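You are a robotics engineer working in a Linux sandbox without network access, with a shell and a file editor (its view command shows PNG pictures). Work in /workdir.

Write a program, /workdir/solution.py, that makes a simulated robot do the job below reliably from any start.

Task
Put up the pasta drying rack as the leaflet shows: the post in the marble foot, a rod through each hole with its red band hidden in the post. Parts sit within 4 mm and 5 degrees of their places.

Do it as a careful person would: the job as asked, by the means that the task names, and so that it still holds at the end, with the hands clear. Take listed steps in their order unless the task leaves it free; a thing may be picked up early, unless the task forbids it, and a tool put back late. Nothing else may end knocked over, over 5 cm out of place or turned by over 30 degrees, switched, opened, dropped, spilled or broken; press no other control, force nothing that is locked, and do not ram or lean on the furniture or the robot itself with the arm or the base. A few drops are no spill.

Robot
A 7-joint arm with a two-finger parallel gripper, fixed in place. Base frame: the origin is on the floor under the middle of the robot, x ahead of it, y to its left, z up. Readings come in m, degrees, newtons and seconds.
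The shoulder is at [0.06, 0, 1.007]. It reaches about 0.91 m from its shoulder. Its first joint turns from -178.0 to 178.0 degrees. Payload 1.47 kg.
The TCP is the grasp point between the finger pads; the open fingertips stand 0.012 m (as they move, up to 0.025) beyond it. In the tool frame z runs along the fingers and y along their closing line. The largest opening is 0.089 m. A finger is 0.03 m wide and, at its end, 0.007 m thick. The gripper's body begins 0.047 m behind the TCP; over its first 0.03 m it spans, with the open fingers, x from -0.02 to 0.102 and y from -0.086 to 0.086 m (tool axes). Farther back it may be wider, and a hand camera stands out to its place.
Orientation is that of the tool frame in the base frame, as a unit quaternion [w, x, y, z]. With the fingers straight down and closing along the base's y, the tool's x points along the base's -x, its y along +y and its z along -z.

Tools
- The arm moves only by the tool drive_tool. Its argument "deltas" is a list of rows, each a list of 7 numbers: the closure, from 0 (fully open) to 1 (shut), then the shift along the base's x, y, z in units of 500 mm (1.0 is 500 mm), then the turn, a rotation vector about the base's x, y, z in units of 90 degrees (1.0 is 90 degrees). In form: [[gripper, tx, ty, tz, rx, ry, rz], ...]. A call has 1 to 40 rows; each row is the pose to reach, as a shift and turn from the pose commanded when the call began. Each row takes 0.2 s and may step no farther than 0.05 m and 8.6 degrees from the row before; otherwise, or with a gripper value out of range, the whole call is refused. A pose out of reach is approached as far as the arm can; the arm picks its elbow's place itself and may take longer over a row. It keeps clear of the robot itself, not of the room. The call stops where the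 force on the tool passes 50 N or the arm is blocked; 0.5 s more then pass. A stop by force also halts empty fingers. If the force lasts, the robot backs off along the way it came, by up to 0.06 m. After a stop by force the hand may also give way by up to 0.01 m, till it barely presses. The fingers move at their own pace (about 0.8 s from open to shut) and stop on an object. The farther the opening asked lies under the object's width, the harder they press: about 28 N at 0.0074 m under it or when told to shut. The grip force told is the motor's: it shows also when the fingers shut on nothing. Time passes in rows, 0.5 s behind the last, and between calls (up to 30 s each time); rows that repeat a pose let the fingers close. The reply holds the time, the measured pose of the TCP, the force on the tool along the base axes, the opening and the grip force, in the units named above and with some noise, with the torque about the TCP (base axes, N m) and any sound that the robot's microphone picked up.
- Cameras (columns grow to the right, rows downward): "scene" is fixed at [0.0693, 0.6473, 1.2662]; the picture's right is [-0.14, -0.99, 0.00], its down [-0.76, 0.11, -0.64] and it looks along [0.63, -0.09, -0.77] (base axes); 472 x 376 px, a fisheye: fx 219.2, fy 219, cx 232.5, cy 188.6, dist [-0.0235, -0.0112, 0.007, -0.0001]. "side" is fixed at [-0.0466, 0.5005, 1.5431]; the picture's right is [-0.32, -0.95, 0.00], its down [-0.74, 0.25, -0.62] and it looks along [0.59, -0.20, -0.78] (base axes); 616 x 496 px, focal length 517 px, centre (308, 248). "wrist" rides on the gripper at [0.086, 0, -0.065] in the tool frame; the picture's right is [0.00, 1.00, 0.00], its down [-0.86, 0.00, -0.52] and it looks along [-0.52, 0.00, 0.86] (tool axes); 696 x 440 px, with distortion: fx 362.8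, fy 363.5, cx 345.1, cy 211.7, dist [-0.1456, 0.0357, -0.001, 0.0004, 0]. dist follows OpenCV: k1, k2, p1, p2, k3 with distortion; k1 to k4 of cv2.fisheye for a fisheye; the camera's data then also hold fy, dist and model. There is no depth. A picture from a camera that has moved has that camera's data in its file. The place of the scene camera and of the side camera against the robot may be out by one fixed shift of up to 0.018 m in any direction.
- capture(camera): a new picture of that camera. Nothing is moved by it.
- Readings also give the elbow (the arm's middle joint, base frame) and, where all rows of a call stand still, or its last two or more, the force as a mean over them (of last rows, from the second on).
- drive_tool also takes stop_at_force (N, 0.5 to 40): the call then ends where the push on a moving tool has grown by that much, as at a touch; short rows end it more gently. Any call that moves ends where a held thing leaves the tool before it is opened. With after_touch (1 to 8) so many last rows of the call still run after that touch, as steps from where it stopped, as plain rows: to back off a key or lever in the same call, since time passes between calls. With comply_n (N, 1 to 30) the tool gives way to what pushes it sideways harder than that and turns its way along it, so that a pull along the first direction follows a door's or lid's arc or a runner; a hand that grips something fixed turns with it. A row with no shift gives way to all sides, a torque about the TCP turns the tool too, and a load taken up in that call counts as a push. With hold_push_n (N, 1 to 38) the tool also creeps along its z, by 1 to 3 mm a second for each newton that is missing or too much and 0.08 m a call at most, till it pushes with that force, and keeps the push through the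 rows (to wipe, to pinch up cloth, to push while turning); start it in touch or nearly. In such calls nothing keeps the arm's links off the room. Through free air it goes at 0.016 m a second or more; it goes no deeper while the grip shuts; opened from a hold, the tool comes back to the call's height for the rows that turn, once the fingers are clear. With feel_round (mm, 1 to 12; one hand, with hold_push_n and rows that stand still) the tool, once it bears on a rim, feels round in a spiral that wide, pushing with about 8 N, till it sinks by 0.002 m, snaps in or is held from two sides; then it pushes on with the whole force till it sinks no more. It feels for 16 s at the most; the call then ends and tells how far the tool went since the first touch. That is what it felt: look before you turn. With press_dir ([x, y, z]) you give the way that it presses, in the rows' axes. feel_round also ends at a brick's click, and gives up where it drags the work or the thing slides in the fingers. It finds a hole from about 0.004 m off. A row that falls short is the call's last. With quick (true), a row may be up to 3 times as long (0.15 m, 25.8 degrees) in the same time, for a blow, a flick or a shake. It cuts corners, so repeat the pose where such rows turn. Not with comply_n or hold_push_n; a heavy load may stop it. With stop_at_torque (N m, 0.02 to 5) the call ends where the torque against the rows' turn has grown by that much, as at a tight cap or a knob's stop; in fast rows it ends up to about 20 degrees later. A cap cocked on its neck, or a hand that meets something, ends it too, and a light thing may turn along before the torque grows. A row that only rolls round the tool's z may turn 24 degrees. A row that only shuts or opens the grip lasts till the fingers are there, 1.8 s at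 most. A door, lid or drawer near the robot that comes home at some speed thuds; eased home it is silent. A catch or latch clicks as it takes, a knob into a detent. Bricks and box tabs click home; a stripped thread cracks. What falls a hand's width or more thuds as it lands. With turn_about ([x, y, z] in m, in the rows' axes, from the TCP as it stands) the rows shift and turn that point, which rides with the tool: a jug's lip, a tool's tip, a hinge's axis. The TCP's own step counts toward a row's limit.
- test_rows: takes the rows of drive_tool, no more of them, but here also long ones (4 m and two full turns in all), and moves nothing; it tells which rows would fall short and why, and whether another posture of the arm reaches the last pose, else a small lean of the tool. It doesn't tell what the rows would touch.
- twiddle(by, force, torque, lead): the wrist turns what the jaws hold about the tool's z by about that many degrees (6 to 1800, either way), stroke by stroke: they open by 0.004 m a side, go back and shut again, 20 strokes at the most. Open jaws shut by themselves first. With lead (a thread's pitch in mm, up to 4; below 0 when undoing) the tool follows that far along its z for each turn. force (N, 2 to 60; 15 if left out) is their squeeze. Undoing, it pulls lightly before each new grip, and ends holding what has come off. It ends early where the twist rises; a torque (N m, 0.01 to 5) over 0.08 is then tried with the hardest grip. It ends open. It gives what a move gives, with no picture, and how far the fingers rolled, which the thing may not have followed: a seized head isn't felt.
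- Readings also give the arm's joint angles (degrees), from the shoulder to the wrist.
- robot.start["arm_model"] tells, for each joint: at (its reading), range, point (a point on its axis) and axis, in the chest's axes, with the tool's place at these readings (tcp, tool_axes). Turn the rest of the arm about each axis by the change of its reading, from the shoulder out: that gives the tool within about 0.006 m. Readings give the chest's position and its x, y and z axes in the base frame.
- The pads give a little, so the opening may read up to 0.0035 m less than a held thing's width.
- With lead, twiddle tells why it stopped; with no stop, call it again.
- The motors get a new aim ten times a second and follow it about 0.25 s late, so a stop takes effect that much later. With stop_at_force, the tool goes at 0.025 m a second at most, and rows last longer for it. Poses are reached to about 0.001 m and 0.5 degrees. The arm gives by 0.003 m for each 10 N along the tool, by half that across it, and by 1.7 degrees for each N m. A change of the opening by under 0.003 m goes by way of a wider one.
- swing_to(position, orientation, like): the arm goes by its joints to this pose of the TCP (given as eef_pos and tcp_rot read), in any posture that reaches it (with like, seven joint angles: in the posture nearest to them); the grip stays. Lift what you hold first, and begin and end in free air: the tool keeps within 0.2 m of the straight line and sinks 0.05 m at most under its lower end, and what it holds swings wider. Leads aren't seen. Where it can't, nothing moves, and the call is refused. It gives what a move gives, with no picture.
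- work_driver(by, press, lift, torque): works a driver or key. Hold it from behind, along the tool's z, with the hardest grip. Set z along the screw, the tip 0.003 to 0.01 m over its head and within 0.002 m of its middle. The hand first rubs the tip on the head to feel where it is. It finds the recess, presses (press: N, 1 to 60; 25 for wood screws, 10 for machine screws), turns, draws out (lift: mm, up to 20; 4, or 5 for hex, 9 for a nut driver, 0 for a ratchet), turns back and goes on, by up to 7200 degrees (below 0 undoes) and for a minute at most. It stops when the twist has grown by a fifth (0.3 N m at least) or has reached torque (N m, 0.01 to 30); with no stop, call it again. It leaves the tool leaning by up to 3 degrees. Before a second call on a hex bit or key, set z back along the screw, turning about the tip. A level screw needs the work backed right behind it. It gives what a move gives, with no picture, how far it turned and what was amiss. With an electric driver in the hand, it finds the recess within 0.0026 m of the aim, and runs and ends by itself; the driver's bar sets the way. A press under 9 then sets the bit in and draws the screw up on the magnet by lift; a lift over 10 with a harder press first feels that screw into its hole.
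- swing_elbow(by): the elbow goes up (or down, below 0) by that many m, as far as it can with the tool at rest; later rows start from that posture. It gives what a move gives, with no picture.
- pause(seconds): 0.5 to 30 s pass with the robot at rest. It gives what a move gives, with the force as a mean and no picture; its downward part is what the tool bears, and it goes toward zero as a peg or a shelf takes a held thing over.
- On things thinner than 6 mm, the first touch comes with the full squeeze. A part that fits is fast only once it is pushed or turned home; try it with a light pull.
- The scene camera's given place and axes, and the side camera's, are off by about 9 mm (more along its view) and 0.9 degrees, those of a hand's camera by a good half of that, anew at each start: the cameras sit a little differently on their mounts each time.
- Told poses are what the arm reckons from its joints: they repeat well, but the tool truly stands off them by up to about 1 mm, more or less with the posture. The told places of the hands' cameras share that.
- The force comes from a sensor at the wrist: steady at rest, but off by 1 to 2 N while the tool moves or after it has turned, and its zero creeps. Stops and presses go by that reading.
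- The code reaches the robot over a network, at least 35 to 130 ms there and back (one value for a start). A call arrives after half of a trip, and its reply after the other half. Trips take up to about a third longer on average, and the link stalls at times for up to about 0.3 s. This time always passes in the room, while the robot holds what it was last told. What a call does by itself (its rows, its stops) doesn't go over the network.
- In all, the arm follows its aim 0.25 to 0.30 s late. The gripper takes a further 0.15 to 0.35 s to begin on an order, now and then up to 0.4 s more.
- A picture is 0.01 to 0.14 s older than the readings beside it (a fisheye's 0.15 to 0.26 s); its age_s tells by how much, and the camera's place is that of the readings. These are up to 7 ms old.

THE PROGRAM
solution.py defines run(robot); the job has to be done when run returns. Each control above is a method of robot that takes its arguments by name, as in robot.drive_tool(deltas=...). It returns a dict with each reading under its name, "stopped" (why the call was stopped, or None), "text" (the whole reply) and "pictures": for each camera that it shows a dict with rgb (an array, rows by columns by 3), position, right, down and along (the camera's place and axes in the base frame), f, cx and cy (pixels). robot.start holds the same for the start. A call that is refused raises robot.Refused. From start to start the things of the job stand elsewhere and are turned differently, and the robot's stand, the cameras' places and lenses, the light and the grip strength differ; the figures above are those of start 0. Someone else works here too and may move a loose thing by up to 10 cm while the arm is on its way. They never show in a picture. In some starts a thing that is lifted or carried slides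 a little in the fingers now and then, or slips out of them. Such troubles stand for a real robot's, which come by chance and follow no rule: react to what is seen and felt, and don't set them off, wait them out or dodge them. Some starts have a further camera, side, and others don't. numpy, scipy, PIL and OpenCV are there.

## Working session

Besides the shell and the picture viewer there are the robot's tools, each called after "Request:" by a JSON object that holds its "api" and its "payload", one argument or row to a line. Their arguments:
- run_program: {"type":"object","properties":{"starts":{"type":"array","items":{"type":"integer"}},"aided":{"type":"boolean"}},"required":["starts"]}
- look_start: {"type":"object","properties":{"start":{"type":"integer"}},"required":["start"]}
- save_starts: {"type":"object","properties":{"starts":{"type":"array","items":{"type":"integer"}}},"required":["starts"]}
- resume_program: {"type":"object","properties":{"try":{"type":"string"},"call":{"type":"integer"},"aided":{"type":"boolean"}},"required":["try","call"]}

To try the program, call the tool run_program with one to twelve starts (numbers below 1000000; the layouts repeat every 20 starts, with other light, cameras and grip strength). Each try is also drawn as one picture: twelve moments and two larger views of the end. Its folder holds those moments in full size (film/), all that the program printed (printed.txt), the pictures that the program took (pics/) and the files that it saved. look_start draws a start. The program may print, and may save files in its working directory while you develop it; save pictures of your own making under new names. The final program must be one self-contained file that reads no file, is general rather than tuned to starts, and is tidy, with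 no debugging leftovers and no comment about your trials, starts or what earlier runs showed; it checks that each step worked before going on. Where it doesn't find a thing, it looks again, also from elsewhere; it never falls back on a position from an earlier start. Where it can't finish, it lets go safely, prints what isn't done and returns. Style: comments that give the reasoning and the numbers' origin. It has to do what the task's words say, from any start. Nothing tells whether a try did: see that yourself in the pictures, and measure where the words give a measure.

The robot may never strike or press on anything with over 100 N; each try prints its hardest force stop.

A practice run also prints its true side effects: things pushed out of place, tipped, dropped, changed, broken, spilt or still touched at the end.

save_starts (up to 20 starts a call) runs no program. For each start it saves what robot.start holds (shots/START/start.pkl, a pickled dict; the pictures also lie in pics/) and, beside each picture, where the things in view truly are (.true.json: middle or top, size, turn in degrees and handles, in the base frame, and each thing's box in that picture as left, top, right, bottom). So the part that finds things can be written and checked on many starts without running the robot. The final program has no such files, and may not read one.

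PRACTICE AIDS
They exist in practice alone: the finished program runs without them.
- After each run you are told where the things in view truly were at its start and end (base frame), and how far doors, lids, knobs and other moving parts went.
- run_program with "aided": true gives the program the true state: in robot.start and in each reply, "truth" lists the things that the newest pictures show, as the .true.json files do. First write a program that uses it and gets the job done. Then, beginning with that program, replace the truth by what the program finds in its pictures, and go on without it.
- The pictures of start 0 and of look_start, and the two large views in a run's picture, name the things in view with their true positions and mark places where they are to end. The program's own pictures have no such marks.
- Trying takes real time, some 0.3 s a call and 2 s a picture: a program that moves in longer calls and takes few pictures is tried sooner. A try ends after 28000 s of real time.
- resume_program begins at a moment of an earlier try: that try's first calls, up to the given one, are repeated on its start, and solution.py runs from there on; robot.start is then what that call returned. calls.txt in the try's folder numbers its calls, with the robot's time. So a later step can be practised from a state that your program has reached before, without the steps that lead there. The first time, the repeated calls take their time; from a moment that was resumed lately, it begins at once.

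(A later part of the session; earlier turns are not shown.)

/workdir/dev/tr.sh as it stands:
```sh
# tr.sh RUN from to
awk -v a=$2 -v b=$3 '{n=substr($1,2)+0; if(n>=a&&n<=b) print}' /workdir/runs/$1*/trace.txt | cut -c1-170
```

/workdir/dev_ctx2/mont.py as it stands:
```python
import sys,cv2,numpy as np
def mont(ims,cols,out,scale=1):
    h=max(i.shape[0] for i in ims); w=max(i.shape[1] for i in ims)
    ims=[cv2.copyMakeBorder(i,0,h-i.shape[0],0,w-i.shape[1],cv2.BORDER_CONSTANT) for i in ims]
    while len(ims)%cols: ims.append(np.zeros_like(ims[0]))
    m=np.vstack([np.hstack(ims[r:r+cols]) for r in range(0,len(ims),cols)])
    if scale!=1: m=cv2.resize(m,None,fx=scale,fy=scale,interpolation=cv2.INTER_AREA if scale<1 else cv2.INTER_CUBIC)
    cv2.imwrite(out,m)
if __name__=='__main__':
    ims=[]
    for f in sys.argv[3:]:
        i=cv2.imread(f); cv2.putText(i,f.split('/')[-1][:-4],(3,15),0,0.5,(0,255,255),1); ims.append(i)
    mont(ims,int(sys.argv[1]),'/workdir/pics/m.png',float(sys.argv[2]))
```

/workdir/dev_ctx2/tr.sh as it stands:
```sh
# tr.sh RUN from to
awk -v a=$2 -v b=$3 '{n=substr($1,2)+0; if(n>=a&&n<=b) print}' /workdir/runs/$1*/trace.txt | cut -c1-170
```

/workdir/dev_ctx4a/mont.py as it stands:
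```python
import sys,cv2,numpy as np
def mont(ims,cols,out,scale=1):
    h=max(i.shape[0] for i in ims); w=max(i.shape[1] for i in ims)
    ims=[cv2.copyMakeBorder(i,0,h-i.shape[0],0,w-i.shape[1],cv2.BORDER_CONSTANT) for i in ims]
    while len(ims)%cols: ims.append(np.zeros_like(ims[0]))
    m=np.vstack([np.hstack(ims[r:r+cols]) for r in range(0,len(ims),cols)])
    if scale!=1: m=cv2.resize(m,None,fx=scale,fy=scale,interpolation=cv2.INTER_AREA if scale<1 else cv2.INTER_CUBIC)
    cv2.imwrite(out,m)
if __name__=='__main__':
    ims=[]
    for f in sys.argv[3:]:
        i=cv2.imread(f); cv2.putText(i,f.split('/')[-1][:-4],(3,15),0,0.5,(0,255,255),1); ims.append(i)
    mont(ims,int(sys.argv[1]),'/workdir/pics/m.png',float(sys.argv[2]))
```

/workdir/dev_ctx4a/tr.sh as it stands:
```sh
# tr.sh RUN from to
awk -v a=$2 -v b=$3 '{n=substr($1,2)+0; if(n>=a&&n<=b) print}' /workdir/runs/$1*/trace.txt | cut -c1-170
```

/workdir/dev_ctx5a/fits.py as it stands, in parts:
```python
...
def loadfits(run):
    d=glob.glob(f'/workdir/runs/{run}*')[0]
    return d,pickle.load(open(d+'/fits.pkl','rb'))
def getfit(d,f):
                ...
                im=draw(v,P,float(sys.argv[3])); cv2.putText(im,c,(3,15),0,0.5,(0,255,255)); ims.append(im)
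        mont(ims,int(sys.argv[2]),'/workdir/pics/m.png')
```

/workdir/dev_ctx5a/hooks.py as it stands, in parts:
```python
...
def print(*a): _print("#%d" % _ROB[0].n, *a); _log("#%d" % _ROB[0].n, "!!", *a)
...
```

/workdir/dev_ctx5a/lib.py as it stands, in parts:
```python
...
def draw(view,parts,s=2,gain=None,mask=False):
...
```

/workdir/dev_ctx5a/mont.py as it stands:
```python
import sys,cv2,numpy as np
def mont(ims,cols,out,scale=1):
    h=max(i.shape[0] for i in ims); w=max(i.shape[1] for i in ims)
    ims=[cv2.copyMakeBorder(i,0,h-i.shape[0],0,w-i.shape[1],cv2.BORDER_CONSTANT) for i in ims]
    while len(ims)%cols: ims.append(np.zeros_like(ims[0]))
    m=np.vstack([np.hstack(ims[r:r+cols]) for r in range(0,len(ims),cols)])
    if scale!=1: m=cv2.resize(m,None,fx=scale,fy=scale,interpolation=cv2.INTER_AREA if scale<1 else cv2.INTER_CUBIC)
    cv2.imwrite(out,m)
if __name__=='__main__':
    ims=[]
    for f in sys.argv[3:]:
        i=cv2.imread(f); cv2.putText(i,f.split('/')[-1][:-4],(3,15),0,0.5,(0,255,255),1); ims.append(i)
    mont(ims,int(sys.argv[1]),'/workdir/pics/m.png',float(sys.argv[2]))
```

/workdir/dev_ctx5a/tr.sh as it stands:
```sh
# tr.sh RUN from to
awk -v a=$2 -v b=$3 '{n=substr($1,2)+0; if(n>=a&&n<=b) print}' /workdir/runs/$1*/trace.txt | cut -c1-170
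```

Request:
{"api": "run_program", "payload": {
  "starts": [50,51,52,53,54,55,56,57,58,59,60,45]
}}

```text
start 50: the program ran to its end; ended at 1075 s after 504 calls; force stops 0; side effects: none; picture: runs/016_start50/film.png
truly, at the start (base frame, m): rack post middle [0.677, 0.118, 0.758], turned -45.0 degrees; drying rod middle [0.196, 0.579, 0.758], turned -47.0 degrees; drying rod middle [0.227, 0.546, 0.758], turned -47.0 degrees; drying rod middle [0.257, 0.513, 0.758], turned -47.0 degrees; drying rod middle [0.288, 0.48, 0.758], turned -47.0 degrees; drying rod middle [0.54, 0.259, 0.758], turned -48.0 degrees; drying rod middle [0.57, 0.225, 0.758], turned -48.0 degrees; drying rod middle [0.6, 0.192, 0.758], turned -48.0 degrees; drying rod middle [0.63, 0.158, 0.758], turned -48.0 degrees; marble foot middle [0.463, 0.407, 0.756], turned -45.0 degrees; rod rest middle [0.586, 0.208, 0.748], turned -48.0 degrees; rod rest middle [0.243, 0.529, 0.748], turned -47.0 degrees; leaflet middle [0.708, 0.548, 0.873], turned -48.0 degrees
truly, at the end (base frame, m): rack post middle [0.463, 0.407, 0.889], turned -45.0 degrees; drying rod middle [0.463, 0.407, 0.933], turned -67.0 degrees; drying rod middle [0.464, 0.406, 0.914], turned -90.0 degrees; drying rod middle [0.464, 0.406, 0.895], turned 68.0 degrees; drying rod middle [0.464, 0.406, 0.876], turned 46.0 degrees; drying rod middle [0.464, 0.407, 0.952], turned -44.0 degrees; drying rod middle [0.463, 0.406, 0.971], turned -22.0 degrees; drying rod middle [0.463, 0.407, 0.99], turned 1.0 degrees; drying rod middle [0.463, 0.406, 1.009], turned 23.0 degrees; marble foot middle [0.463, 0.407, 0.756], turned -45.0 degrees; rod rest middle [0.236, 0.54, 0.748], turned -40.0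 degrees
#76 Setback: the part sat askew in the fingers.
#136 Setback: the part has left the fingers.
#504 The rack is up.
#504 real 1483 cpu 100 pics 97

start 51: the program ran to its end; ended at 762 s after 367 calls; force stops 0; side effects: none; picture: runs/016_start51/film.png
truly, at the start (base frame, m): rack post middle [0.712, 0.012, 0.758], turned -45.0 degrees; drying rod middle [0.218, 0.443, 0.758], turned -38.0 degrees; drying rod middle [0.253, 0.416, 0.758], turned -38.0 degrees; drying rod middle [0.289, 0.388, 0.758], turned -38.0 degrees; drying rod middle [0.324, 0.36, 0.758], turned -38.0 degrees; drying rod middle [0.551, 0.147, 0.758], turned -30.0 degrees; drying rod middle [0.59, 0.124, 0.758], turned -30.0 degrees; drying rod middle [0.629, 0.101, 0.758], turned -30.0 degrees; drying rod middle [0.668, 0.078, 0.758], turned -30.0 degrees; rod rest middle [0.272, 0.401, 0.748], turned -38.0 degrees; marble foot middle [0.499, 0.301, 0.756], turned -45.0 degrees; leaflet middle [0.616, 0.581, 0.873], turned -37.0 degrees
truly, at the end (base frame, m): rack post middle [0.499, 0.301, 0.889], turned -45.0 degrees; drying rod middle [0.499, 0.3, 1.009], turned -157.0 degrees; drying rod middle [0.499, 0.3, 0.914], turned 90.0 degrees; drying rod middle [0.5, 0.301, 0.895], turned 67.0 degrees; drying rod middle [0.5, 0.3, 0.876], turned 45.0 degrees; drying rod middle [0.499, 0.301, 0.933], turned -68.0 degrees; drying rod middle [0.499, 0.301, 0.952], turned -45.0 degrees; drying rod middle [0.499, 0.301, 0.971], turned 158.0 degrees; drying rod middle [0.499, 0.301, 0.99], turned 0.0 degrees; marble foot middle [0.499, 0.301, 0.756], turned -45.0 degrees; rod rest middle [0.61, 0.112, 0.748], turned -31.0 degrees
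#367 The rack is up.
#367 real 1025 cpu 75 pics 72

start 52: the program ran to its end; ended at 715 s after 348 calls; force stops 0; side effects: none; picture: runs/016_start52/film.png
truly, at the start (base frame, m): rack post middle [0.412, -0.395, 0.758], turned -90.0 degrees; drying rod middle [0.437, 0.244, 0.758], turned -99.0 degrees; drying rod middle [0.43, 0.2, 0.758], turned -99.0 degrees; drying rod middle [0.422, 0.156, 0.758], turned -99.0 degrees; drying rod middle [0.415, 0.111, 0.758], turned -99.0 degrees; drying rod middle [0.401, -0.182, 0.758], turned -86.0 degrees; drying rod middle [0.404, -0.227, 0.758], turned -86.0 degrees; drying rod middle [0.407, -0.272, 0.758], turned -86.0 degrees; drying rod middle [0.41, -0.317, 0.758], turned -86.0 degrees; rod rest middle [0.406, -0.25, 0.748], turned -86.0 degrees; marble foot middle [0.465, -0.04, 0.756], turned -90.0 degrees; leaflet middle [0.755, -0.03, 0.873], turned -88.0 degrees
truly, at the end (base frame, m): rack post middle [0.465, -0.04, 0.889], turned 90.0 degrees; drying rod middle [0.465, -0.041, 1.009], turned 158.0 degrees; drying rod middle [0.466, -0.041, 0.914], turned 45.0 degrees; drying rod middle [0.466, -0.041, 0.895], turned 23.0 degrees; drying rod middle [0.465, -0.04, 0.876], turned 0.0 degrees; drying rod middle [0.465, -0.039, 0.933], turned 68.0 degrees; drying rod middle [0.465, -0.04, 0.952], turned -90.0 degrees; drying rod middle [0.465, -0.039, 0.971], turned 112.0 degrees; drying rod middle [0.466, -0.038, 0.99], turned 135.0 degrees; leaflet middle [0.755, -0.03, 0.873], turned -88.0 degrees; marble foot middle [0.465, -0.04, 0.756], turned -90.0 degrees; rod rest middle [0.406, -0.25, 0.748], turned -87.0 degrees
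#97 Setback: a move fell short.
#348 The rack is up.
#348 real 1058 cpu 99 pics 72

start 53: the program ran to its end; ended at 739 s after 355 calls; force stops 0; side effects: none; picture: runs/016_start53/film.png
truly, at the start (base frame, m): rack post middle [0.642, 0.082, 0.758], turned -45.0 degrees; drying rod middle [0.207, 0.577, 0.758], turned -52.0 degrees; drying rod middle [0.235, 0.541, 0.758], turned -52.0 degrees; drying rod middle [0.262, 0.506, 0.758], turned -52.0 degrees; drying rod middle [0.29, 0.471, 0.758], turned -52.0 degrees; drying rod middle [0.54, 0.313, 0.758], turned -43.0 degrees; drying rod middle [0.573, 0.282, 0.758], turned -43.0 degrees; drying rod middle [0.605, 0.251, 0.758], turned -43.0 degrees; drying rod middle [0.638, 0.22, 0.758], turned -43.0 degrees; marble foot middle [0.428, 0.371, 0.756], turned -45.0 degrees; rod rest middle [0.59, 0.266, 0.748], turned -43.0 degrees
truly, at the end (base frame, m): rack post middle [0.428, 0.371, 0.889], turned -45.0 degrees; drying rod middle [0.429, 0.372, 0.933], turned -67.0 degrees; drying rod middle [0.429, 0.372, 0.914], turned 90.0 degrees; drying rod middle [0.428, 0.372, 0.895], turned -112.0 degrees; drying rod middle [0.428, 0.372, 0.876], turned -134.0 degrees; drying rod middle [0.428, 0.372, 0.952], turned -45.0 degrees; drying rod middle [0.428, 0.373, 0.971], turned 157.0 degrees; drying rod middle [0.428, 0.371, 0.99], turned 0.0 degrees; drying rod middle [0.429, 0.371, 1.009], turned 23.0 degrees; marble foot middle [0.428, 0.371, 0.756], turned -45.0 degrees; rod rest middle [0.59, 0.266, 0.748], turned -44.0 degrees
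#355 The rack is up.
#355 real 1064 cpu 73 pics 70

start 54: the program ran to its end; ended at 749 s after 348 calls; force stops 0; side effects: none; picture: runs/016_start54/film.png
truly, at the start (base frame, m): rack post middle [0.748, 0.047, 0.758], turned -45.0 degrees; drying rod middle [0.283, 0.525, 0.758], turned -65.0 degrees; drying rod middle [0.302, 0.484, 0.758], turned -65.0 degrees; drying rod middle [0.32, 0.443, 0.758], turned -65.0 degrees; drying rod middle [0.339, 0.403, 0.758], turned -65.0 degrees; drying rod middle [0.6, 0.223, 0.758], turned -45.0 degrees; drying rod middle [0.631, 0.191, 0.758], turned -45.0 degrees; drying rod middle [0.663, 0.16, 0.758], turned -45.0 degrees; drying rod middle [0.695, 0.128, 0.758], turned -45.0 degrees; rod rest middle [0.648, 0.175, 0.748], turned -45.0 degrees
truly, at the end (base frame, m): rack post middle [0.534, 0.336, 0.889], turned -45.0 degrees; drying rod middle [0.536, 0.338, 0.933], turned 113.0 degrees; drying rod middle [0.535, 0.337, 0.914], turned 90.0 degrees; drying rod middle [0.535, 0.337, 0.895], turned -112.0 degrees; drying rod middle [0.534, 0.336, 0.876], turned -134.0 degrees; drying rod middle [0.535, 0.337, 0.952], turned -45.0 degrees; drying rod middle [0.534, 0.337, 0.971], turned -22.0 degrees; drying rod middle [0.534, 0.337, 0.99], turned 0.0 degrees; drying rod middle [0.534, 0.338, 1.009], turned 23.0 degrees; marble foot middle [0.534, 0.336, 0.756], turned -45.0 degrees; rod rest middle [0.312, 0.463, 0.748], turned -65.0 degrees
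#348 The rack is up.
#348 real 1023 cpu 69 pics 70

start 55: the program ran to its end; ended at 847 s after 418 calls; force stops 0; side effects: none; picture: runs/016_start55/film.png
truly, at the start (base frame, m): rack post middle [0.412, -0.445, 0.758], turned -90.0 degrees; drying rod middle [0.473, 0.247, 0.758], turned -99.0 degrees; drying rod middle [0.465, 0.203, 0.758], turned -99.0 degrees; drying rod middle [0.458, 0.158, 0.758], turned -99.0 degrees; drying rod middle [0.45, 0.114, 0.758], turned -99.0 degrees; drying rod middle [0.432, -0.238, 0.758], turned -95.0 degrees; drying rod middle [0.428, -0.283, 0.758], turned -95.0 degrees; drying rod middle [0.424, -0.328, 0.758], turned -95.0 degrees; drying rod middle [0.42, -0.373, 0.758], turned -95.0 degrees; rod rest middle [0.461, 0.179, 0.748], turned -99.0 degrees; marble foot middle [0.465, -0.09, 0.756], turned -90.0 degrees
truly, at the end (base frame, m): rack post middle [0.465, -0.089, 0.889], turned 90.0 degrees; drying rod middle [0.466, -0.089, 0.99], turned 135.0 degrees; drying rod middle [0.466, -0.089, 0.952], turned -90.0 degrees; drying rod middle [0.465, -0.09, 0.914], turned 45.0 degrees; drying rod middle [0.466, -0.09, 0.895], turned 23.0 degrees; drying rod middle [0.465, -0.09, 0.876], turned 180.0 degrees; drying rod middle [0.466, -0.089, 0.933], turned -112.0 degrees; drying rod middle [0.466, -0.089, 0.971], turned 113.0 degrees; drying rod middle [0.466, -0.089, 1.009], turned 158.0 degrees; leaflet middle [0.721, -0.201, 0.873], turned -100.0 degrees; marble foot middle [0.465, -0.09, 0.756], turned -90.0 degrees; rod rest middle [0.461, 0.179, 0.748], turned -99.0 degrees
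#167 Setback: the part sat askew in the fingers.
#418 The rack is up.
#418 real 1214 cpu 107 pics 84

start 56: the program ran to its end; ended at 882 s after 428 calls; force stops 0; side effects: none; picture: runs/016_start56/film.png
truly, at the start (base frame, m): rack post middle [0.412, -0.395, 0.758], turned -90.0 degrees; drying rod middle [0.375, 0.259, 0.758], turned -68.0 degrees; drying rod middle [0.392, 0.217, 0.758], turned -68.0 degrees; drying rod middle [0.409, 0.176, 0.758], turned -68.0 degrees; drying rod middle [0.426, 0.134, 0.758], turned -68.0 degrees; drying rod middle [0.393, -0.192, 0.758], turned -92.0 degrees; drying rod middle [0.392, -0.237, 0.758], turned -92.0 degrees; drying rod middle [0.39, -0.282, 0.758], turned -92.0 degrees; drying rod middle [0.388, -0.327, 0.758], turned -92.0 degrees; rod rest middle [0.391, -0.26, 0.748], turned -92.0 degrees
truly, at the end (base frame, m): rack post middle [0.465, -0.04, 0.889], turned 90.0 degrees; drying rod middle [0.465, -0.04, 1.009], turned -22.0 degrees; drying rod middle [0.466, -0.04, 0.914], turned 45.0 degrees; drying rod middle [0.466, -0.041, 0.895], turned 23.0 degrees; drying rod middle [0.466, -0.04, 0.876], turned 1.0 degrees; drying rod middle [0.464, -0.039, 0.933], turned 68.0 degrees; drying rod middle [0.463, -0.04, 0.952], turned -90.0 degrees; drying rod middle [0.465, -0.041, 0.971], turned 113.0 degrees; drying rod middle [0.466, -0.038, 0.99], turned 135.0 degrees; marble foot middle [0.465, -0.04, 0.756], turned -90.0 degrees; leaflet middle [0.737, -0.005, 0.873], turned -89.0 degrees; rod rest middle [0.391, -0.26, 0.748], turned -92.0 degrees
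#428 The rack is up.
#428 real 1216 cpu 105 pics 82

start 57: the program ran to its end; ended at 682 s after 328 calls; force stops 0; side effects: none; picture: runs/016_start57/film.png
truly, at the start (base frame, m): rack post middle [0.462, -0.445, 0.758], turned -90.0 degrees; drying rod middle [0.406, 0.229, 0.758], turned -65.0 degrees; drying rod middle [0.425, 0.189, 0.758], turned -65.0 degrees; drying rod middle [0.444, 0.148, 0.758], turned -65.0 degrees; drying rod middle [0.463, 0.107, 0.758], turned -65.0 degrees; drying rod middle [0.464, -0.231, 0.758], turned -77.0 degrees; drying rod middle [0.474, -0.275, 0.758], turned -77.0 degrees; drying rod middle [0.485, -0.319, 0.758], turned -77.0 degrees; drying rod middle [0.495, -0.362, 0.758], turned -77.0 degrees; rod rest middle [0.48, -0.298, 0.748], turned -77.0 degrees
truly, at the end (base frame, m): rack post middle [0.515, -0.089, 0.889], turned 90.0 degrees; drying rod middle [0.515, -0.089, 0.933], turned 68.0 degrees; drying rod middle [0.517, -0.09, 0.914], turned 45.0 degrees; drying rod middle [0.516, -0.09, 0.895], turned 23.0 degrees; drying rod middle [0.516, -0.09, 0.876], turned 0.0 degrees; drying rod middle [0.517, -0.09, 0.952], turned -90.0 degrees; drying rod middle [0.517, -0.089, 0.971], turned -67.0 degrees; drying rod middle [0.515, -0.091, 0.99], turned 135.0 degrees; drying rod middle [0.515, -0.089, 1.009], turned 158.0 degrees; marble foot middle [0.515, -0.09, 0.756], turned -90.0 degrees; rod rest middle [0.435, 0.167, 0.748], turned -65.0 degrees; leaflet middle [0.772, -0.01, 0.873], turned -98.0 degrees
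#328 The rack is up.
#328 real 1017 cpu 87 pics 67

start 58: the program ran to its end; ended at 777 s after 345 calls; force stops 0; side effects: none; picture: runs/016_start58/film.png
truly, at the start (base frame, m): rack post middle [0.783, 0.082, 0.758], turned -45.0 degrees; drying rod middle [0.271, 0.513, 0.758], turned -18.0 degrees; drying rod middle [0.314, 0.5, 0.758], turned -18.0 degrees; drying rod middle [0.357, 0.486, 0.758], turned -18.0 degrees; drying rod middle [0.4, 0.472, 0.758], turned -18.0 degrees; drying rod middle [0.633, 0.244, 0.758], turned -39.0 degrees; drying rod middle [0.668, 0.215, 0.758], turned -39.0 degrees; drying rod middle [0.703, 0.187, 0.758], turned -39.0 degrees; drying rod middle [0.738, 0.159, 0.758], turned -39.0 degrees
truly, at the end (base frame, m): rack post middle [0.569, 0.371, 0.889], turned -45.0 degrees; drying rod middle [0.568, 0.371, 0.933], turned 113.0 degrees; drying rod middle [0.57, 0.371, 0.914], turned -90.0 degrees; drying rod middle [0.57, 0.371, 0.895], turned -112.0 degrees; drying rod middle [0.57, 0.371, 0.876], turned -134.0 degrees; drying rod middle [0.57, 0.372, 0.952], turned -45.0 degrees; drying rod middle [0.569, 0.371, 0.971], turned -22.0 degrees; drying rod middle [0.57, 0.371, 0.99], turned 0.0 degrees; drying rod middle [0.569, 0.372, 1.009], turned 23.0 degrees; marble foot middle [0.569, 0.371, 0.756], turned -45.0 degrees; rod rest middle [0.686, 0.2, 0.748], turned -39.0 degrees; leaflet middle [0.789, 0.51, 0.873], turned -55.0 degrees
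#345 The rack is up.
#345 real 1037 cpu 68 pics 68

start 59: the program ran to its end; ended at 653 s after 309 calls; force stops 0; side effects: none; picture: runs/016_start59/film.png
truly, at the start (base frame, m): rack post middle [0.462, -0.495, 0.758], turned -90.0 degrees; drying rod middle [0.475, 0.17, 0.758], turned -63.0 degrees; drying rod middle [0.495, 0.13, 0.758], turned -63.0 degrees; drying rod middle [0.515, 0.089, 0.758], turned -63.0 degrees; drying rod middle [0.536, 0.049, 0.758], turned -63.0 degrees; drying rod middle [0.456, -0.274, 0.758], turned -87.0 degrees; drying rod middle [0.458, -0.319, 0.758], turned -87.0 degrees; drying rod middle [0.461, -0.364, 0.758], turned -87.0 degrees; drying rod middle [0.463, -0.409, 0.758], turned -87.0 degrees; rod rest middle [0.459, -0.342, 0.748], turned -87.0 degrees; marble foot middle [0.515, -0.14, 0.756], turned -90.0 degrees
truly, at the end (base frame, m): rack post middle [0.515, -0.14, 0.889], turned -90.0 degrees; drying rod middle [0.515, -0.14, 1.009], turned -22.0 degrees; drying rod middle [0.516, -0.14, 0.914], turned 45.0 degrees; drying rod middle [0.516, -0.141, 0.895], turned 23.0 degrees; drying rod middle [0.515, -0.141, 0.876], turned 1.0 degrees; drying rod middle [0.514, -0.14, 0.933], turned -112.0 degrees; drying rod middle [0.516, -0.139, 0.952], turned -90.0 degrees; drying rod middle [0.515, -0.139, 0.971], turned -67.0 degrees; drying rod middle [0.514, -0.14, 0.99], turned 135.0 degrees; marble foot middle [0.515, -0.14, 0.756], turned -90.0 degrees; rod rest middle [0.506, 0.108, 0.748], turned -63.0 degrees; leaflet middle [0.79, -0.063, 0.873], turned -93.0 degrees
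#309 The rack is up.
#309 real 953 cpu 82 pics 66

start 60: the program ran to its end; ended at 813 s after 376 calls; force stops 0; side effects: none; picture: runs/016_start60/film.png
truly, at the start (base frame, m): rack post middle [0.748, 0.118, 0.758], turned -45.0 degrees; drying rod middle [0.331, 0.612, 0.758], turned -58.0 degrees; drying rod middle [0.355, 0.573, 0.758], turned -58.0 degrees; drying rod middle [0.379, 0.535, 0.758], turned -58.0 degrees; drying rod middle [0.403, 0.497, 0.758], turned -58.0 degrees; drying rod middle [0.673, 0.321, 0.758], turned -44.0 degrees; drying rod middle [0.706, 0.29, 0.758], turned -44.0 degrees; drying rod middle [0.739, 0.259, 0.758], turned -44.0 degrees; drying rod middle [0.771, 0.228, 0.758], turned -44.0 degrees; marble foot middle [0.534, 0.407, 0.756], turned -45.0 degrees; rod rest middle [0.723, 0.274, 0.748], turned -44.0 degrees
truly, at the end (base frame, m): rack post middle [0.534, 0.407, 0.889], turned -45.0 degrees; drying rod middle [0.535, 0.408, 0.933], turned -67.0 degrees; drying rod middle [0.536, 0.407, 0.914], turned -90.0 degrees; drying rod middle [0.536, 0.406, 0.895], turned -112.0 degrees; drying rod middle [0.534, 0.407, 0.876], turned -134.0 degrees; drying rod middle [0.534, 0.407, 0.952], turned -44.0 degrees; drying rod middle [0.535, 0.408, 0.971], turned -21.0 degrees; drying rod middle [0.534, 0.407, 0.99], turned 1.0 degrees; drying rod middle [0.533, 0.407, 1.009], turned 23.0 degrees; marble foot middle [0.534, 0.407, 0.756], turned -45.0 degrees; rod rest middle [0.723, 0.274, 0.748], turned -43.0 degrees
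#376 The rack is up.
#376 real 1074 cpu 72 pics 74

start 45: the program ran to its end; ended at 986 s after 519 calls; force stops 1, the hardest at 50 N; side effects: dt rod1 is still touched; picture: runs/016_start45/film.png
truly, at the start (base frame, m): rack post middle [0.606, 0.118, 0.758], turned -45.0 degrees; drying rod middle [0.222, 0.676, 0.758], turned -49.0 degrees; drying rod middle [0.251, 0.642, 0.758], turned -49.0 degrees; drying rod middle [0.281, 0.609, 0.758], turned -49.0 degrees; drying rod middle [0.311, 0.575, 0.758], turned -49.0 degrees; drying rod middle [0.461, 0.269, 0.758], turned -44.0 degrees; drying rod middle [0.494, 0.238, 0.758], turned -44.0 degrees; drying rod middle [0.526, 0.207, 0.758], turned -44.0 degrees; drying rod middle [0.558, 0.175, 0.758], turned -44.0 degrees; rod rest middle [0.267, 0.625, 0.748], turned -49.0 degrees; marble foot middle [0.392, 0.407, 0.756], turned -45.0 degrees
truly, at the end (base frame, m): rack post middle [0.392, 0.407, 0.889], turned -45.0 degrees; drying rod middle [0.393, 0.407, 0.914], turned -90.0 degrees; drying rod middle [0.143, 0.207, 0.746], turned 135.0 degrees; drying rod middle [0.394, 0.407, 0.895], turned -112.0 degrees; drying rod middle [0.393, 0.407, 0.876], turned -135.0 degrees; drying rod middle [0.393, 0.408, 0.933], turned -67.0 degrees; drying rod middle [0.393, 0.408, 0.952], turned -45.0 degrees; drying rod middle [0.393, 0.407, 0.971], turned 157.0 degrees; drying rod middle [0.392, 0.408, 0.99], turned -180.0 degrees; leaflet middle [0.616, 0.504, 0.873], turned -47.0 degrees; marble foot middle [0.392, 0.407, 0.756], turned -45.0 degrees; rod rest middle [0.511, 0.221, 0.748], turned -44.0 degrees
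#129 Setback: a swing was stopped.
#143 Setback: the part has left the fingers.
#356 Setback: no rod lies where the hand can take it.
#387 Setback: no rod lies where the hand can take it.
#418 Setback: no rod lies where the hand can take it.
#450 Setback: no rod lies where the hand can take it.
#484 Setback: no rod lies where the hand can take it.
#518 Setback: no rod lies where the hand can take it.
#519 Not done: hole 8 has no rod.
#519 real 1542 cpu 120 pics 127
```

```bash
cd /workdir; rm -rf dev_ctx5b; cp -r dev dev_ctx5b; sh dev/tr.sh 016_start45 118 146; d=runs/016_start45; awk '/^#12[7-9] /{p=1} /^#131 /{p=0} p' $d/texts.txt | grep -v -E "^(chest|joints allow)" | cut -c1-420; echo; sh dev/tr.sh 016_start52 88 100; awk '/^#97 /{p=1} /^#98 /{p=0} p' runs/016_start52/texts.txt | cut -c1-300; sh dev/tr.sh 016_start50 62 77;  sh dev/tr.sh 016_start55 152 168
```

```text
#121 held <0.3 -0.3 0.4 | -0.12 -0.09 -0.00> 63 1 0.0115
#121 route [0.03 True]
#121 travel [180 0.4] 0.74 [72 -37 7 147 -16 67 -95] 2
#126 held <-24.1 -1.0 9.6 | -0.01 -15.17 -0.02> 66 0.5 0.012
#126 route [0.03 True]
#126 travel back 0.14 [89 26 -11 105 -13 33 -131] 2
#129 stopped: the force on the tool passed its limit at 50 N (the readings are from after the stop) [0.0, 0.2, -0.1]
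#129 !! Setback: a swing was stopped.
#130 route [0.03 True]
#130 travel [-45 0] 0.08 [92 13 -19 83 -14 76 -109] 1
#133 route [0.03 True]
#133 travel [45.14 0] 0.41 [46 -35 -1 131 15 71 126] 2
#140 post <-0.1 0.2 0.4 | 0.10 0.04 0.48> [392.9 407 772.2] 273 0.8462
#140    sits 0 [-0.2454 0.3727 0.181] 0.2319 92 0.9239
#140    sits 1 [-0.0569 0.3824 -0.644] 0.215 93 0.8495
#140 route [0.03 True]
#140 travel [180 0.4] 0.66 [89 -37 -6 146 -25 70 -87] 1
#143 stopped: the held thing left the tool [-0.2, 0.3, 0.3]
#143 !! Setback: the part has left the fingers.
#146 travel [44.97 0] 0.27 [37 -14 -6 110 16 75 112] 1
#127 swing_to {'position': [0.16253414468202054, 0.38211095071904955, 1.1956699192122962], 'orientation': [0.10152337684222525, -0.07188282415121093, 0.9538662887699598, 0.27324890977791905], 'like': [89.57726955023571, -39.83879883901454, -8.93224192509538, 126.67168348289137, -11.218841419893844, 59.24815880226586, -104.87260611832497]}
time_s: 237.8
eef_pos: [0.1627, 0.3823, 1.1961]
tcp_rot: [0.1, -0.07, 0.954, 0.275]
wrist_force: [-0.6, -0.3, -0.2]
moment: [0.04, -0.1, -0.05]
finger_gap: 0.012
grip_force: 21.6
joint angles: [88.1, -39.7, -8.1, 126.8, -10.1, 59.0, -105.5]
elbow: [0.0631, -0.147, 1.266]
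#128 swing_to {'position': [0.18969183055629488, 0.5227712068680815, 1.0701585388113968], 'orientation': [0.1431290578997474, -0.19980288975066035, 0.9541706824422858, 0.17073718634099275], 'like': [88.7170919458338, -6.839978888976489, -9.83180431025195, 116.30953985263253, -11.656320436339634, 46.139502686628575, -118.73628228282232]}
time_s: 239.4
eef_pos: [0.1901, 0.5234, 1.0693]
tcp_rot: [0.143, -0.2, 0.954, 0.172]
wrist_force: [-0.1, -0.1, 0.5]
moment: [-0.03, -0.01, 0.0]
finger_gap: 0.012
grip_force: 21.8
joint angles: [90.1, -6.8, -11.3, 116.5, -11.8, 45.7, -118.7]
elbow: [0.07, 0.0161, 1.3039]
#129 swing_to {'position': [0.20854309176760646, 0.6042745407531176, 0.865526622661602], 'orientation': [0.16356172725686166, -0.34986419455812184, 0.920360533058443, 0.06147435181705728], 'like': [89.3341838916676, 26.02004222204702, -11.563608620503901, 105.81907970526504, -13.212640872679268, 33.27900537325716, -131.97256456564463]}
time_s: 240.8
eef_pos: [0.2032, 0.5824, 0.9612]
tcp_rot: [0.16, -0.285, 0.939, 0.102]
wrist_force: [0.0, 0.2, -0.1]
moment: [-0.04, 0.02, 0.0]
finger_gap: 0.0115
grip_force: 21.4
joint angles: [88.0, 12.8, -9.7, 109.1, -13.3, 39.9, -126.0]
elbow: [0.0727, 0.1149, 1.2811]
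stops so far: 1, the hardest at 50 N
stopped: the force on the tool passed its limit at 50 N (the readings are from after the stop); the commanded pose is now the measured one
#130 pause {'seconds': 0.5}
time_s: 242.0
eef_pos: [0.203, 0.5821, 0.9611]
tcp_rot: [0.16, -0.285, 0.939, 0.102]
wrist_force: [-0.1, -0.1, 0.0]
mean force: [-0.02, -0.16, -0.07]
moment: [-0.01, -0.01, 0.01]
finger_gap: 0.0115
grip_force: 21.6
joint angles: [88.0, 12.7, -9.7, 109.1, -13.3, 39.8, -126.0]
elbow: [0.0727, 0.1149, 1.2811]
stops so far: 1, the hardest at 50 N

#90 travel [205.5 0] 0.26 [4 33 -2 44 -5 121 -19] 1
#93 post <-0.0 0.6 -0.0 | -0.03 -0.01 0.04> [465.7 -39.7 772.2] 152 0.9276
#93    sits 0 [-0.3745 -0.346 -0.3037] 0.5796 61 0.918
#93 costs [0.2215 1.219 1.413 2.189 1.685 2.689 0.4967 1.125 1.688 2.115 1.619 2.984]
#93 travel [-0.05 20 15 1] 0.8 [21 24 0 105 -1 74 33] 1
#96 rod <0.5 -0.5 -0.4 | -0.03 0.00 0.00> 0.7586 63 1
#97 stopped: stopped in row 13: limit [-0.3, 0.1, -0.4]
#97 !! Setback: a move fell short.
#99 travel [45.01 0] 0.14 [-29 -34 -2 126 17 80 107] 2
#97 drive_tool {'stop_at_force': 6}
time_s: 187.6
eef_pos: [0.4789, 0.151, 0.7773]
tcp_rot: [0.114, 0.971, -0.103, -0.182]
wrist_force: [-0.3, 0.1, -0.4]
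moment: [-0.03, -0.01, 0.01]
finger_gap: 0.0243
grip_force: 0.0
joint angles: [21.4, 29.8, -0.6, 108.0, -2.1, 66.8, 34.2]
elbow: [0.2378, 0.069, 1.235]
joints allow a turn about the tool's z of: [180.0, -250.0]
chest position: [0.0, -0.0001, 1.007]
chest axes: [[1.0, 0.0, 0.0], [0.0, 1.0, 0.0], [0.0, 0.0, 1.0]]
stopped in row 13: the force on the tool changed by as much as was asked; the commanded pose now lies on the row's line, as far along as the tool got
#65 held <0.3 0.2 -0.8 | -0.03 -0.09 -0.00> 62 1 0.0115
#65 route [0.03 True]
#65 travel [180 0.4] 0.38 [84 13 -6 101 -15 77 -52] 2
#70 held <21.2 -0.4 -12.4 | -0.86 22.80 0.16> 44 0.2955 0.012
#70 route [0.03 True]
#70 travel back 0.17 [107 2 -38 139 -19 21 -137] 2
#74 stopped: stopped in row 23: limit [0.2, 0.7, 0.4]
#76 !! Setback: the part sat askew in the fingers.
#77 travel [-45.01 0] 0.11 [48 -4 13 101 -17 73 -114] 1
#154 post <0.4 -0.2 0.2 | -0.04 -0.03 -0.40> [465.2 -89.92 771.9] 139 0.9137
#154    sits 1 [-0.5397 -0.0685 0.7944] 0.2789 61 0.9508
#154 costs [1.109 1.707 2.314 2.789 1.903 3.467 1.18 1.117 inf 2.547 1.61 4.022]
#154 travel [-0.05 20 0 1] 1.68 [9 24 6 105 6 68 21] 2
#158 rod <0.5 -0.8 0.2 | -0.11 -0.05 0.00> 0.7586 69 1
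#163 held <-18.7 0.2 -0.6 | -0.23 -11.77 -0.04> 66 0.4394 0.0116
#163 route [0.03 True]
#163 travel back 0.01 [11 21 3 103 6 72 21] 1
#165 stopped: stopped in row 23: limit [0.0, 0.2, 0.4]
#167 !! Setback: the part sat askew in the fingers.
#168 travel [44.96 0] 0.17 [-35 -32 -2 123 17 82 108] 2
```

```bash
cd /workdir; cat > dev/multi.py <<'EOF'
# multi.py COLS SCALE run:call ...  (last fit at that call)
from fits import *
ims=[]
for a in sys.argv[3:]:
    run,c=a.split(':'); d,F=loadfits(run)
    V,P=getfit(d,[f for f in F if f['call']<=int(c)][-1])
    im=draw(V[-1],P,float(sys.argv[2])); cv2.putText(im,a,(3,15),0,0.5,(0,255,255)); ims.append(im)
mont(ims,int(sys.argv[1]),'/workdir/pics/m.png')
EOF
python3 dev/multi.py 2 1 016_start45:126 016_start50:70 016_start55:163 016_start52:96
```

```text
(no output)
```

View /workdir/pics/m.png

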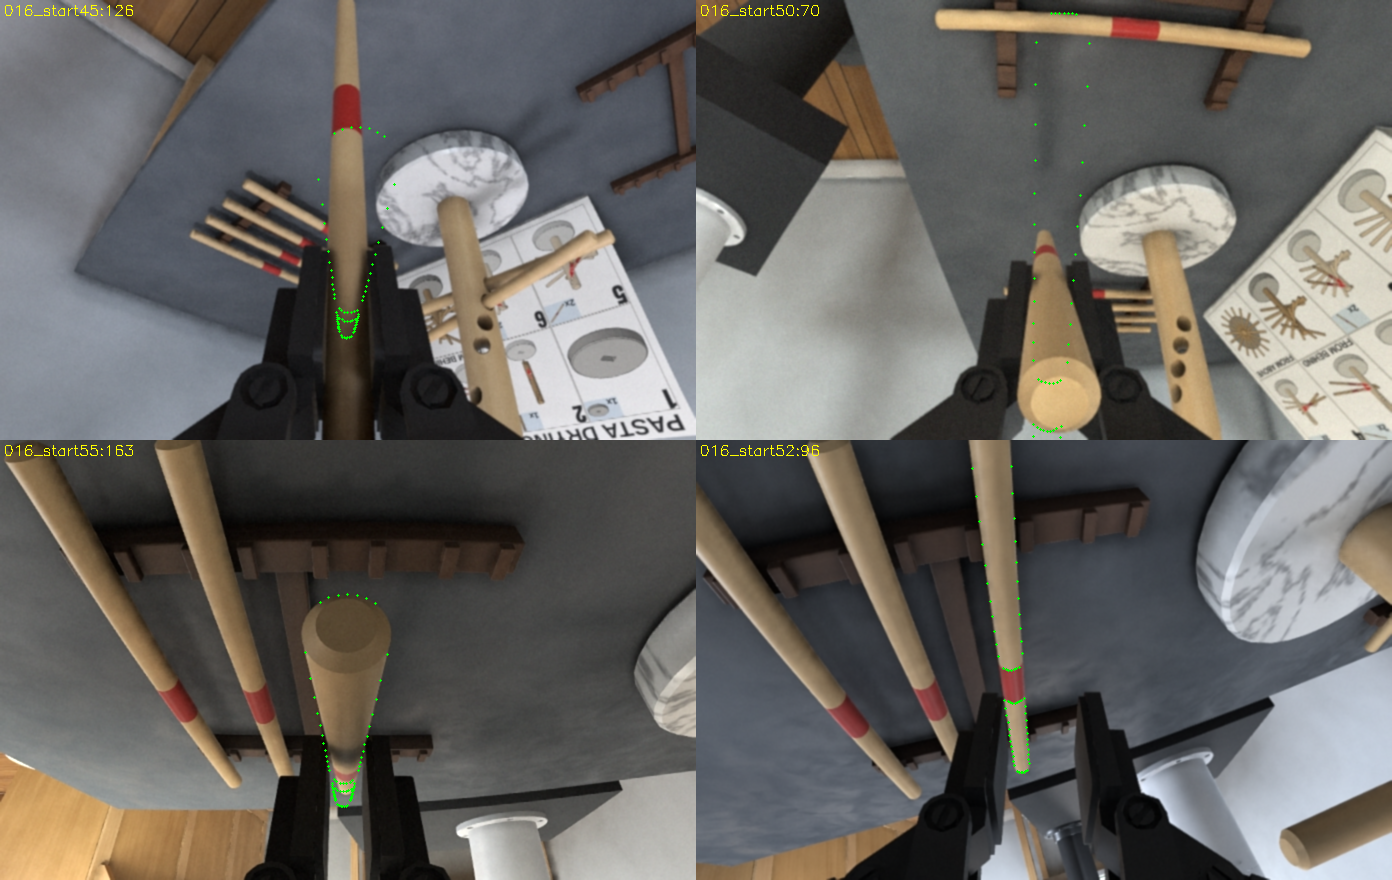

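```bash
cd /workdir
sh dev/tr.sh 016_start45 146 182 | grep -v sits; sh dev/tr.sh 016_start45 356 390 | grep -v sits; python3 - <<'EOF'
import glob,sys
sys.path.insert(0,'dev')
from mont import mont
import cv2
P=sorted(glob.glob('runs/016_start45/pics/*_wrist.png'),key=lambda n:int(n.split('/')[-1].split('_')[0]))
print([p.split('/')[-1][:3] for p in P])
EOF
```

```text
#146 travel [44.97 0] 0.27 [37 -14 -6 110 16 75 112] 1
#149 travel [-44.95 0] 0.61 [64 -14 6 110 -17 75 -112] 1
#152 post <-0.1 0.4 -0.3 | 0.05 0.03 -0.24> [393.2 406.8 771.9] 265 0.8264
#152 travel [-25 0] 0.24 [48 13 6 54 2 119 -149] 1
#155 travel [-25 0] 0.06 [20 13 0 53 4 119 -150] 1
#158 travel [-25 0] 0.88 [66 14 25 53 -2 119 -146] 1
#161 travel [-25 0] 0.47 [56 -27 -1 97 3 117 -148] 1
#164 travel [25 15] 1.15 [7 10 -3 67 4 95 144] 1
#167 travel [25 15] 1.26 [47 12 33 67 -3 95 148] 1
#170 travel [25 0] 0.31 [8 3 -16 67 -3 116 150] 1
#173 travel [25 0] 0.34 [74 3 31 67 -5 116 152] 1
#176 survey <392.5 406.8 771.7 | -0.00 0.00 44.99> <543.9 441.8 740.0 | 0.00 0.00 42.73> 5 [0.3929 0.4069 0.8889]
#176 costs [inf 1.905 inf inf 2.104 inf 0.4512 1.466 1.639 2.435 1.951 2.918]
#176 travel [-0.05 20 0 1] 1.85 [87 33 -5 97 -15 35 -127] 1
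#179 rod <-0.5 -1.1 -2.4 | -0.19 0.29 0.00> 0.7613 65 1
#356 post <-0.3 -0.2 -0.2 | -0.04 -0.01 -0.06> [393.3 407.2 771.7] 59 0.9492
#356 costs [inf 1.922 inf inf 1.591 inf 0.3219 1.332 1.669 1.304 1.817 2.838]
#356 !! Setback: no rod lies where the hand can take it.
#357 travel [-45.03 0] 0.1 [92 -14 -17 109 -23 77 -106] 1
#360 travel [45.15 0] 0.39 [38 -14 -7 110 16 75 112] 1
#363 post <-0.1 -0.7 -0.2 | -0.04 -0.06 0.14> [392.8 407.4 771.7] 119 0.8739
#363 travel [25 0] 0.1 [50 13 -2 54 -3 119 150] 1
#366 travel [25 0] 0.04 [30 14 -19 54 0 119 147] 1
#369 travel [25 0] 0.09 [82 13 -1 54 -3 119 150] 1
#372 travel [25 0] 0.07 [44 -27 1 97 -3 117 148] 1
#375 travel [25 15] 0.56 [4 10 0 67 3 95 144] 1
#378 travel [25 15] 0.59 [44 12 37 67 -4 95 149] 1
#381 travel [25 0] 0.08 [5 2 -12 67 -3 116 150] 1
#384 travel [25 0] 0.16 [74 3 31 67 -5 116 152] 1
#387 survey <392.5 406.8 771.7 | -0.00 0.00 44.99> <543.9 441.8 740.0 | 0.00 0.00 42.73> 0 [0.3926 0.4075 0.8887]
#387 costs [inf 2.145 inf inf 1.827 inf 0.1421 1.133 1.541 1.107 1.593 2.675]
#387 !! Setback: no rod lies where the hand can take it.
#388 travel [24.97 0] 0.83 [45 -25 -6 121 9 67 140] 1
['000', '005', '008', '012', '016', '019', '023', '027', '030', '035', '042', '049', '067', '071', '076', '082', '090', '093', '101', '107', '112', '117', '123', '127', '134', '140', '144', '149', '155', '163', '170', '180', '184', '187', '190', '193', '197', '200', '203', '207', '210', '214', '219', '224', '228', '235', '241', '254', '258', '263', '273', '276', '283', '289', '293', '298', '302', '305', '312', '318', '322', '327', '332', '335', '342', '347', '358', '362', '367', '374', '377', '381', '384', '388', '391', '398', '404', '408', '412', '415', '418', '421', '424', '427', '430', '433', '436', '441', '444', '447', '450',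 '453', '456', '459', '462', '465', '469', '473', '476', '479', '482', '485', '488', '491', '494', '498', '502', '506', '509', '512', '515', '518', '521', '525', '528', '531', '537', '541', '544', '548', '551', '554', '557', '560', '563', '566', '569', '572']
```

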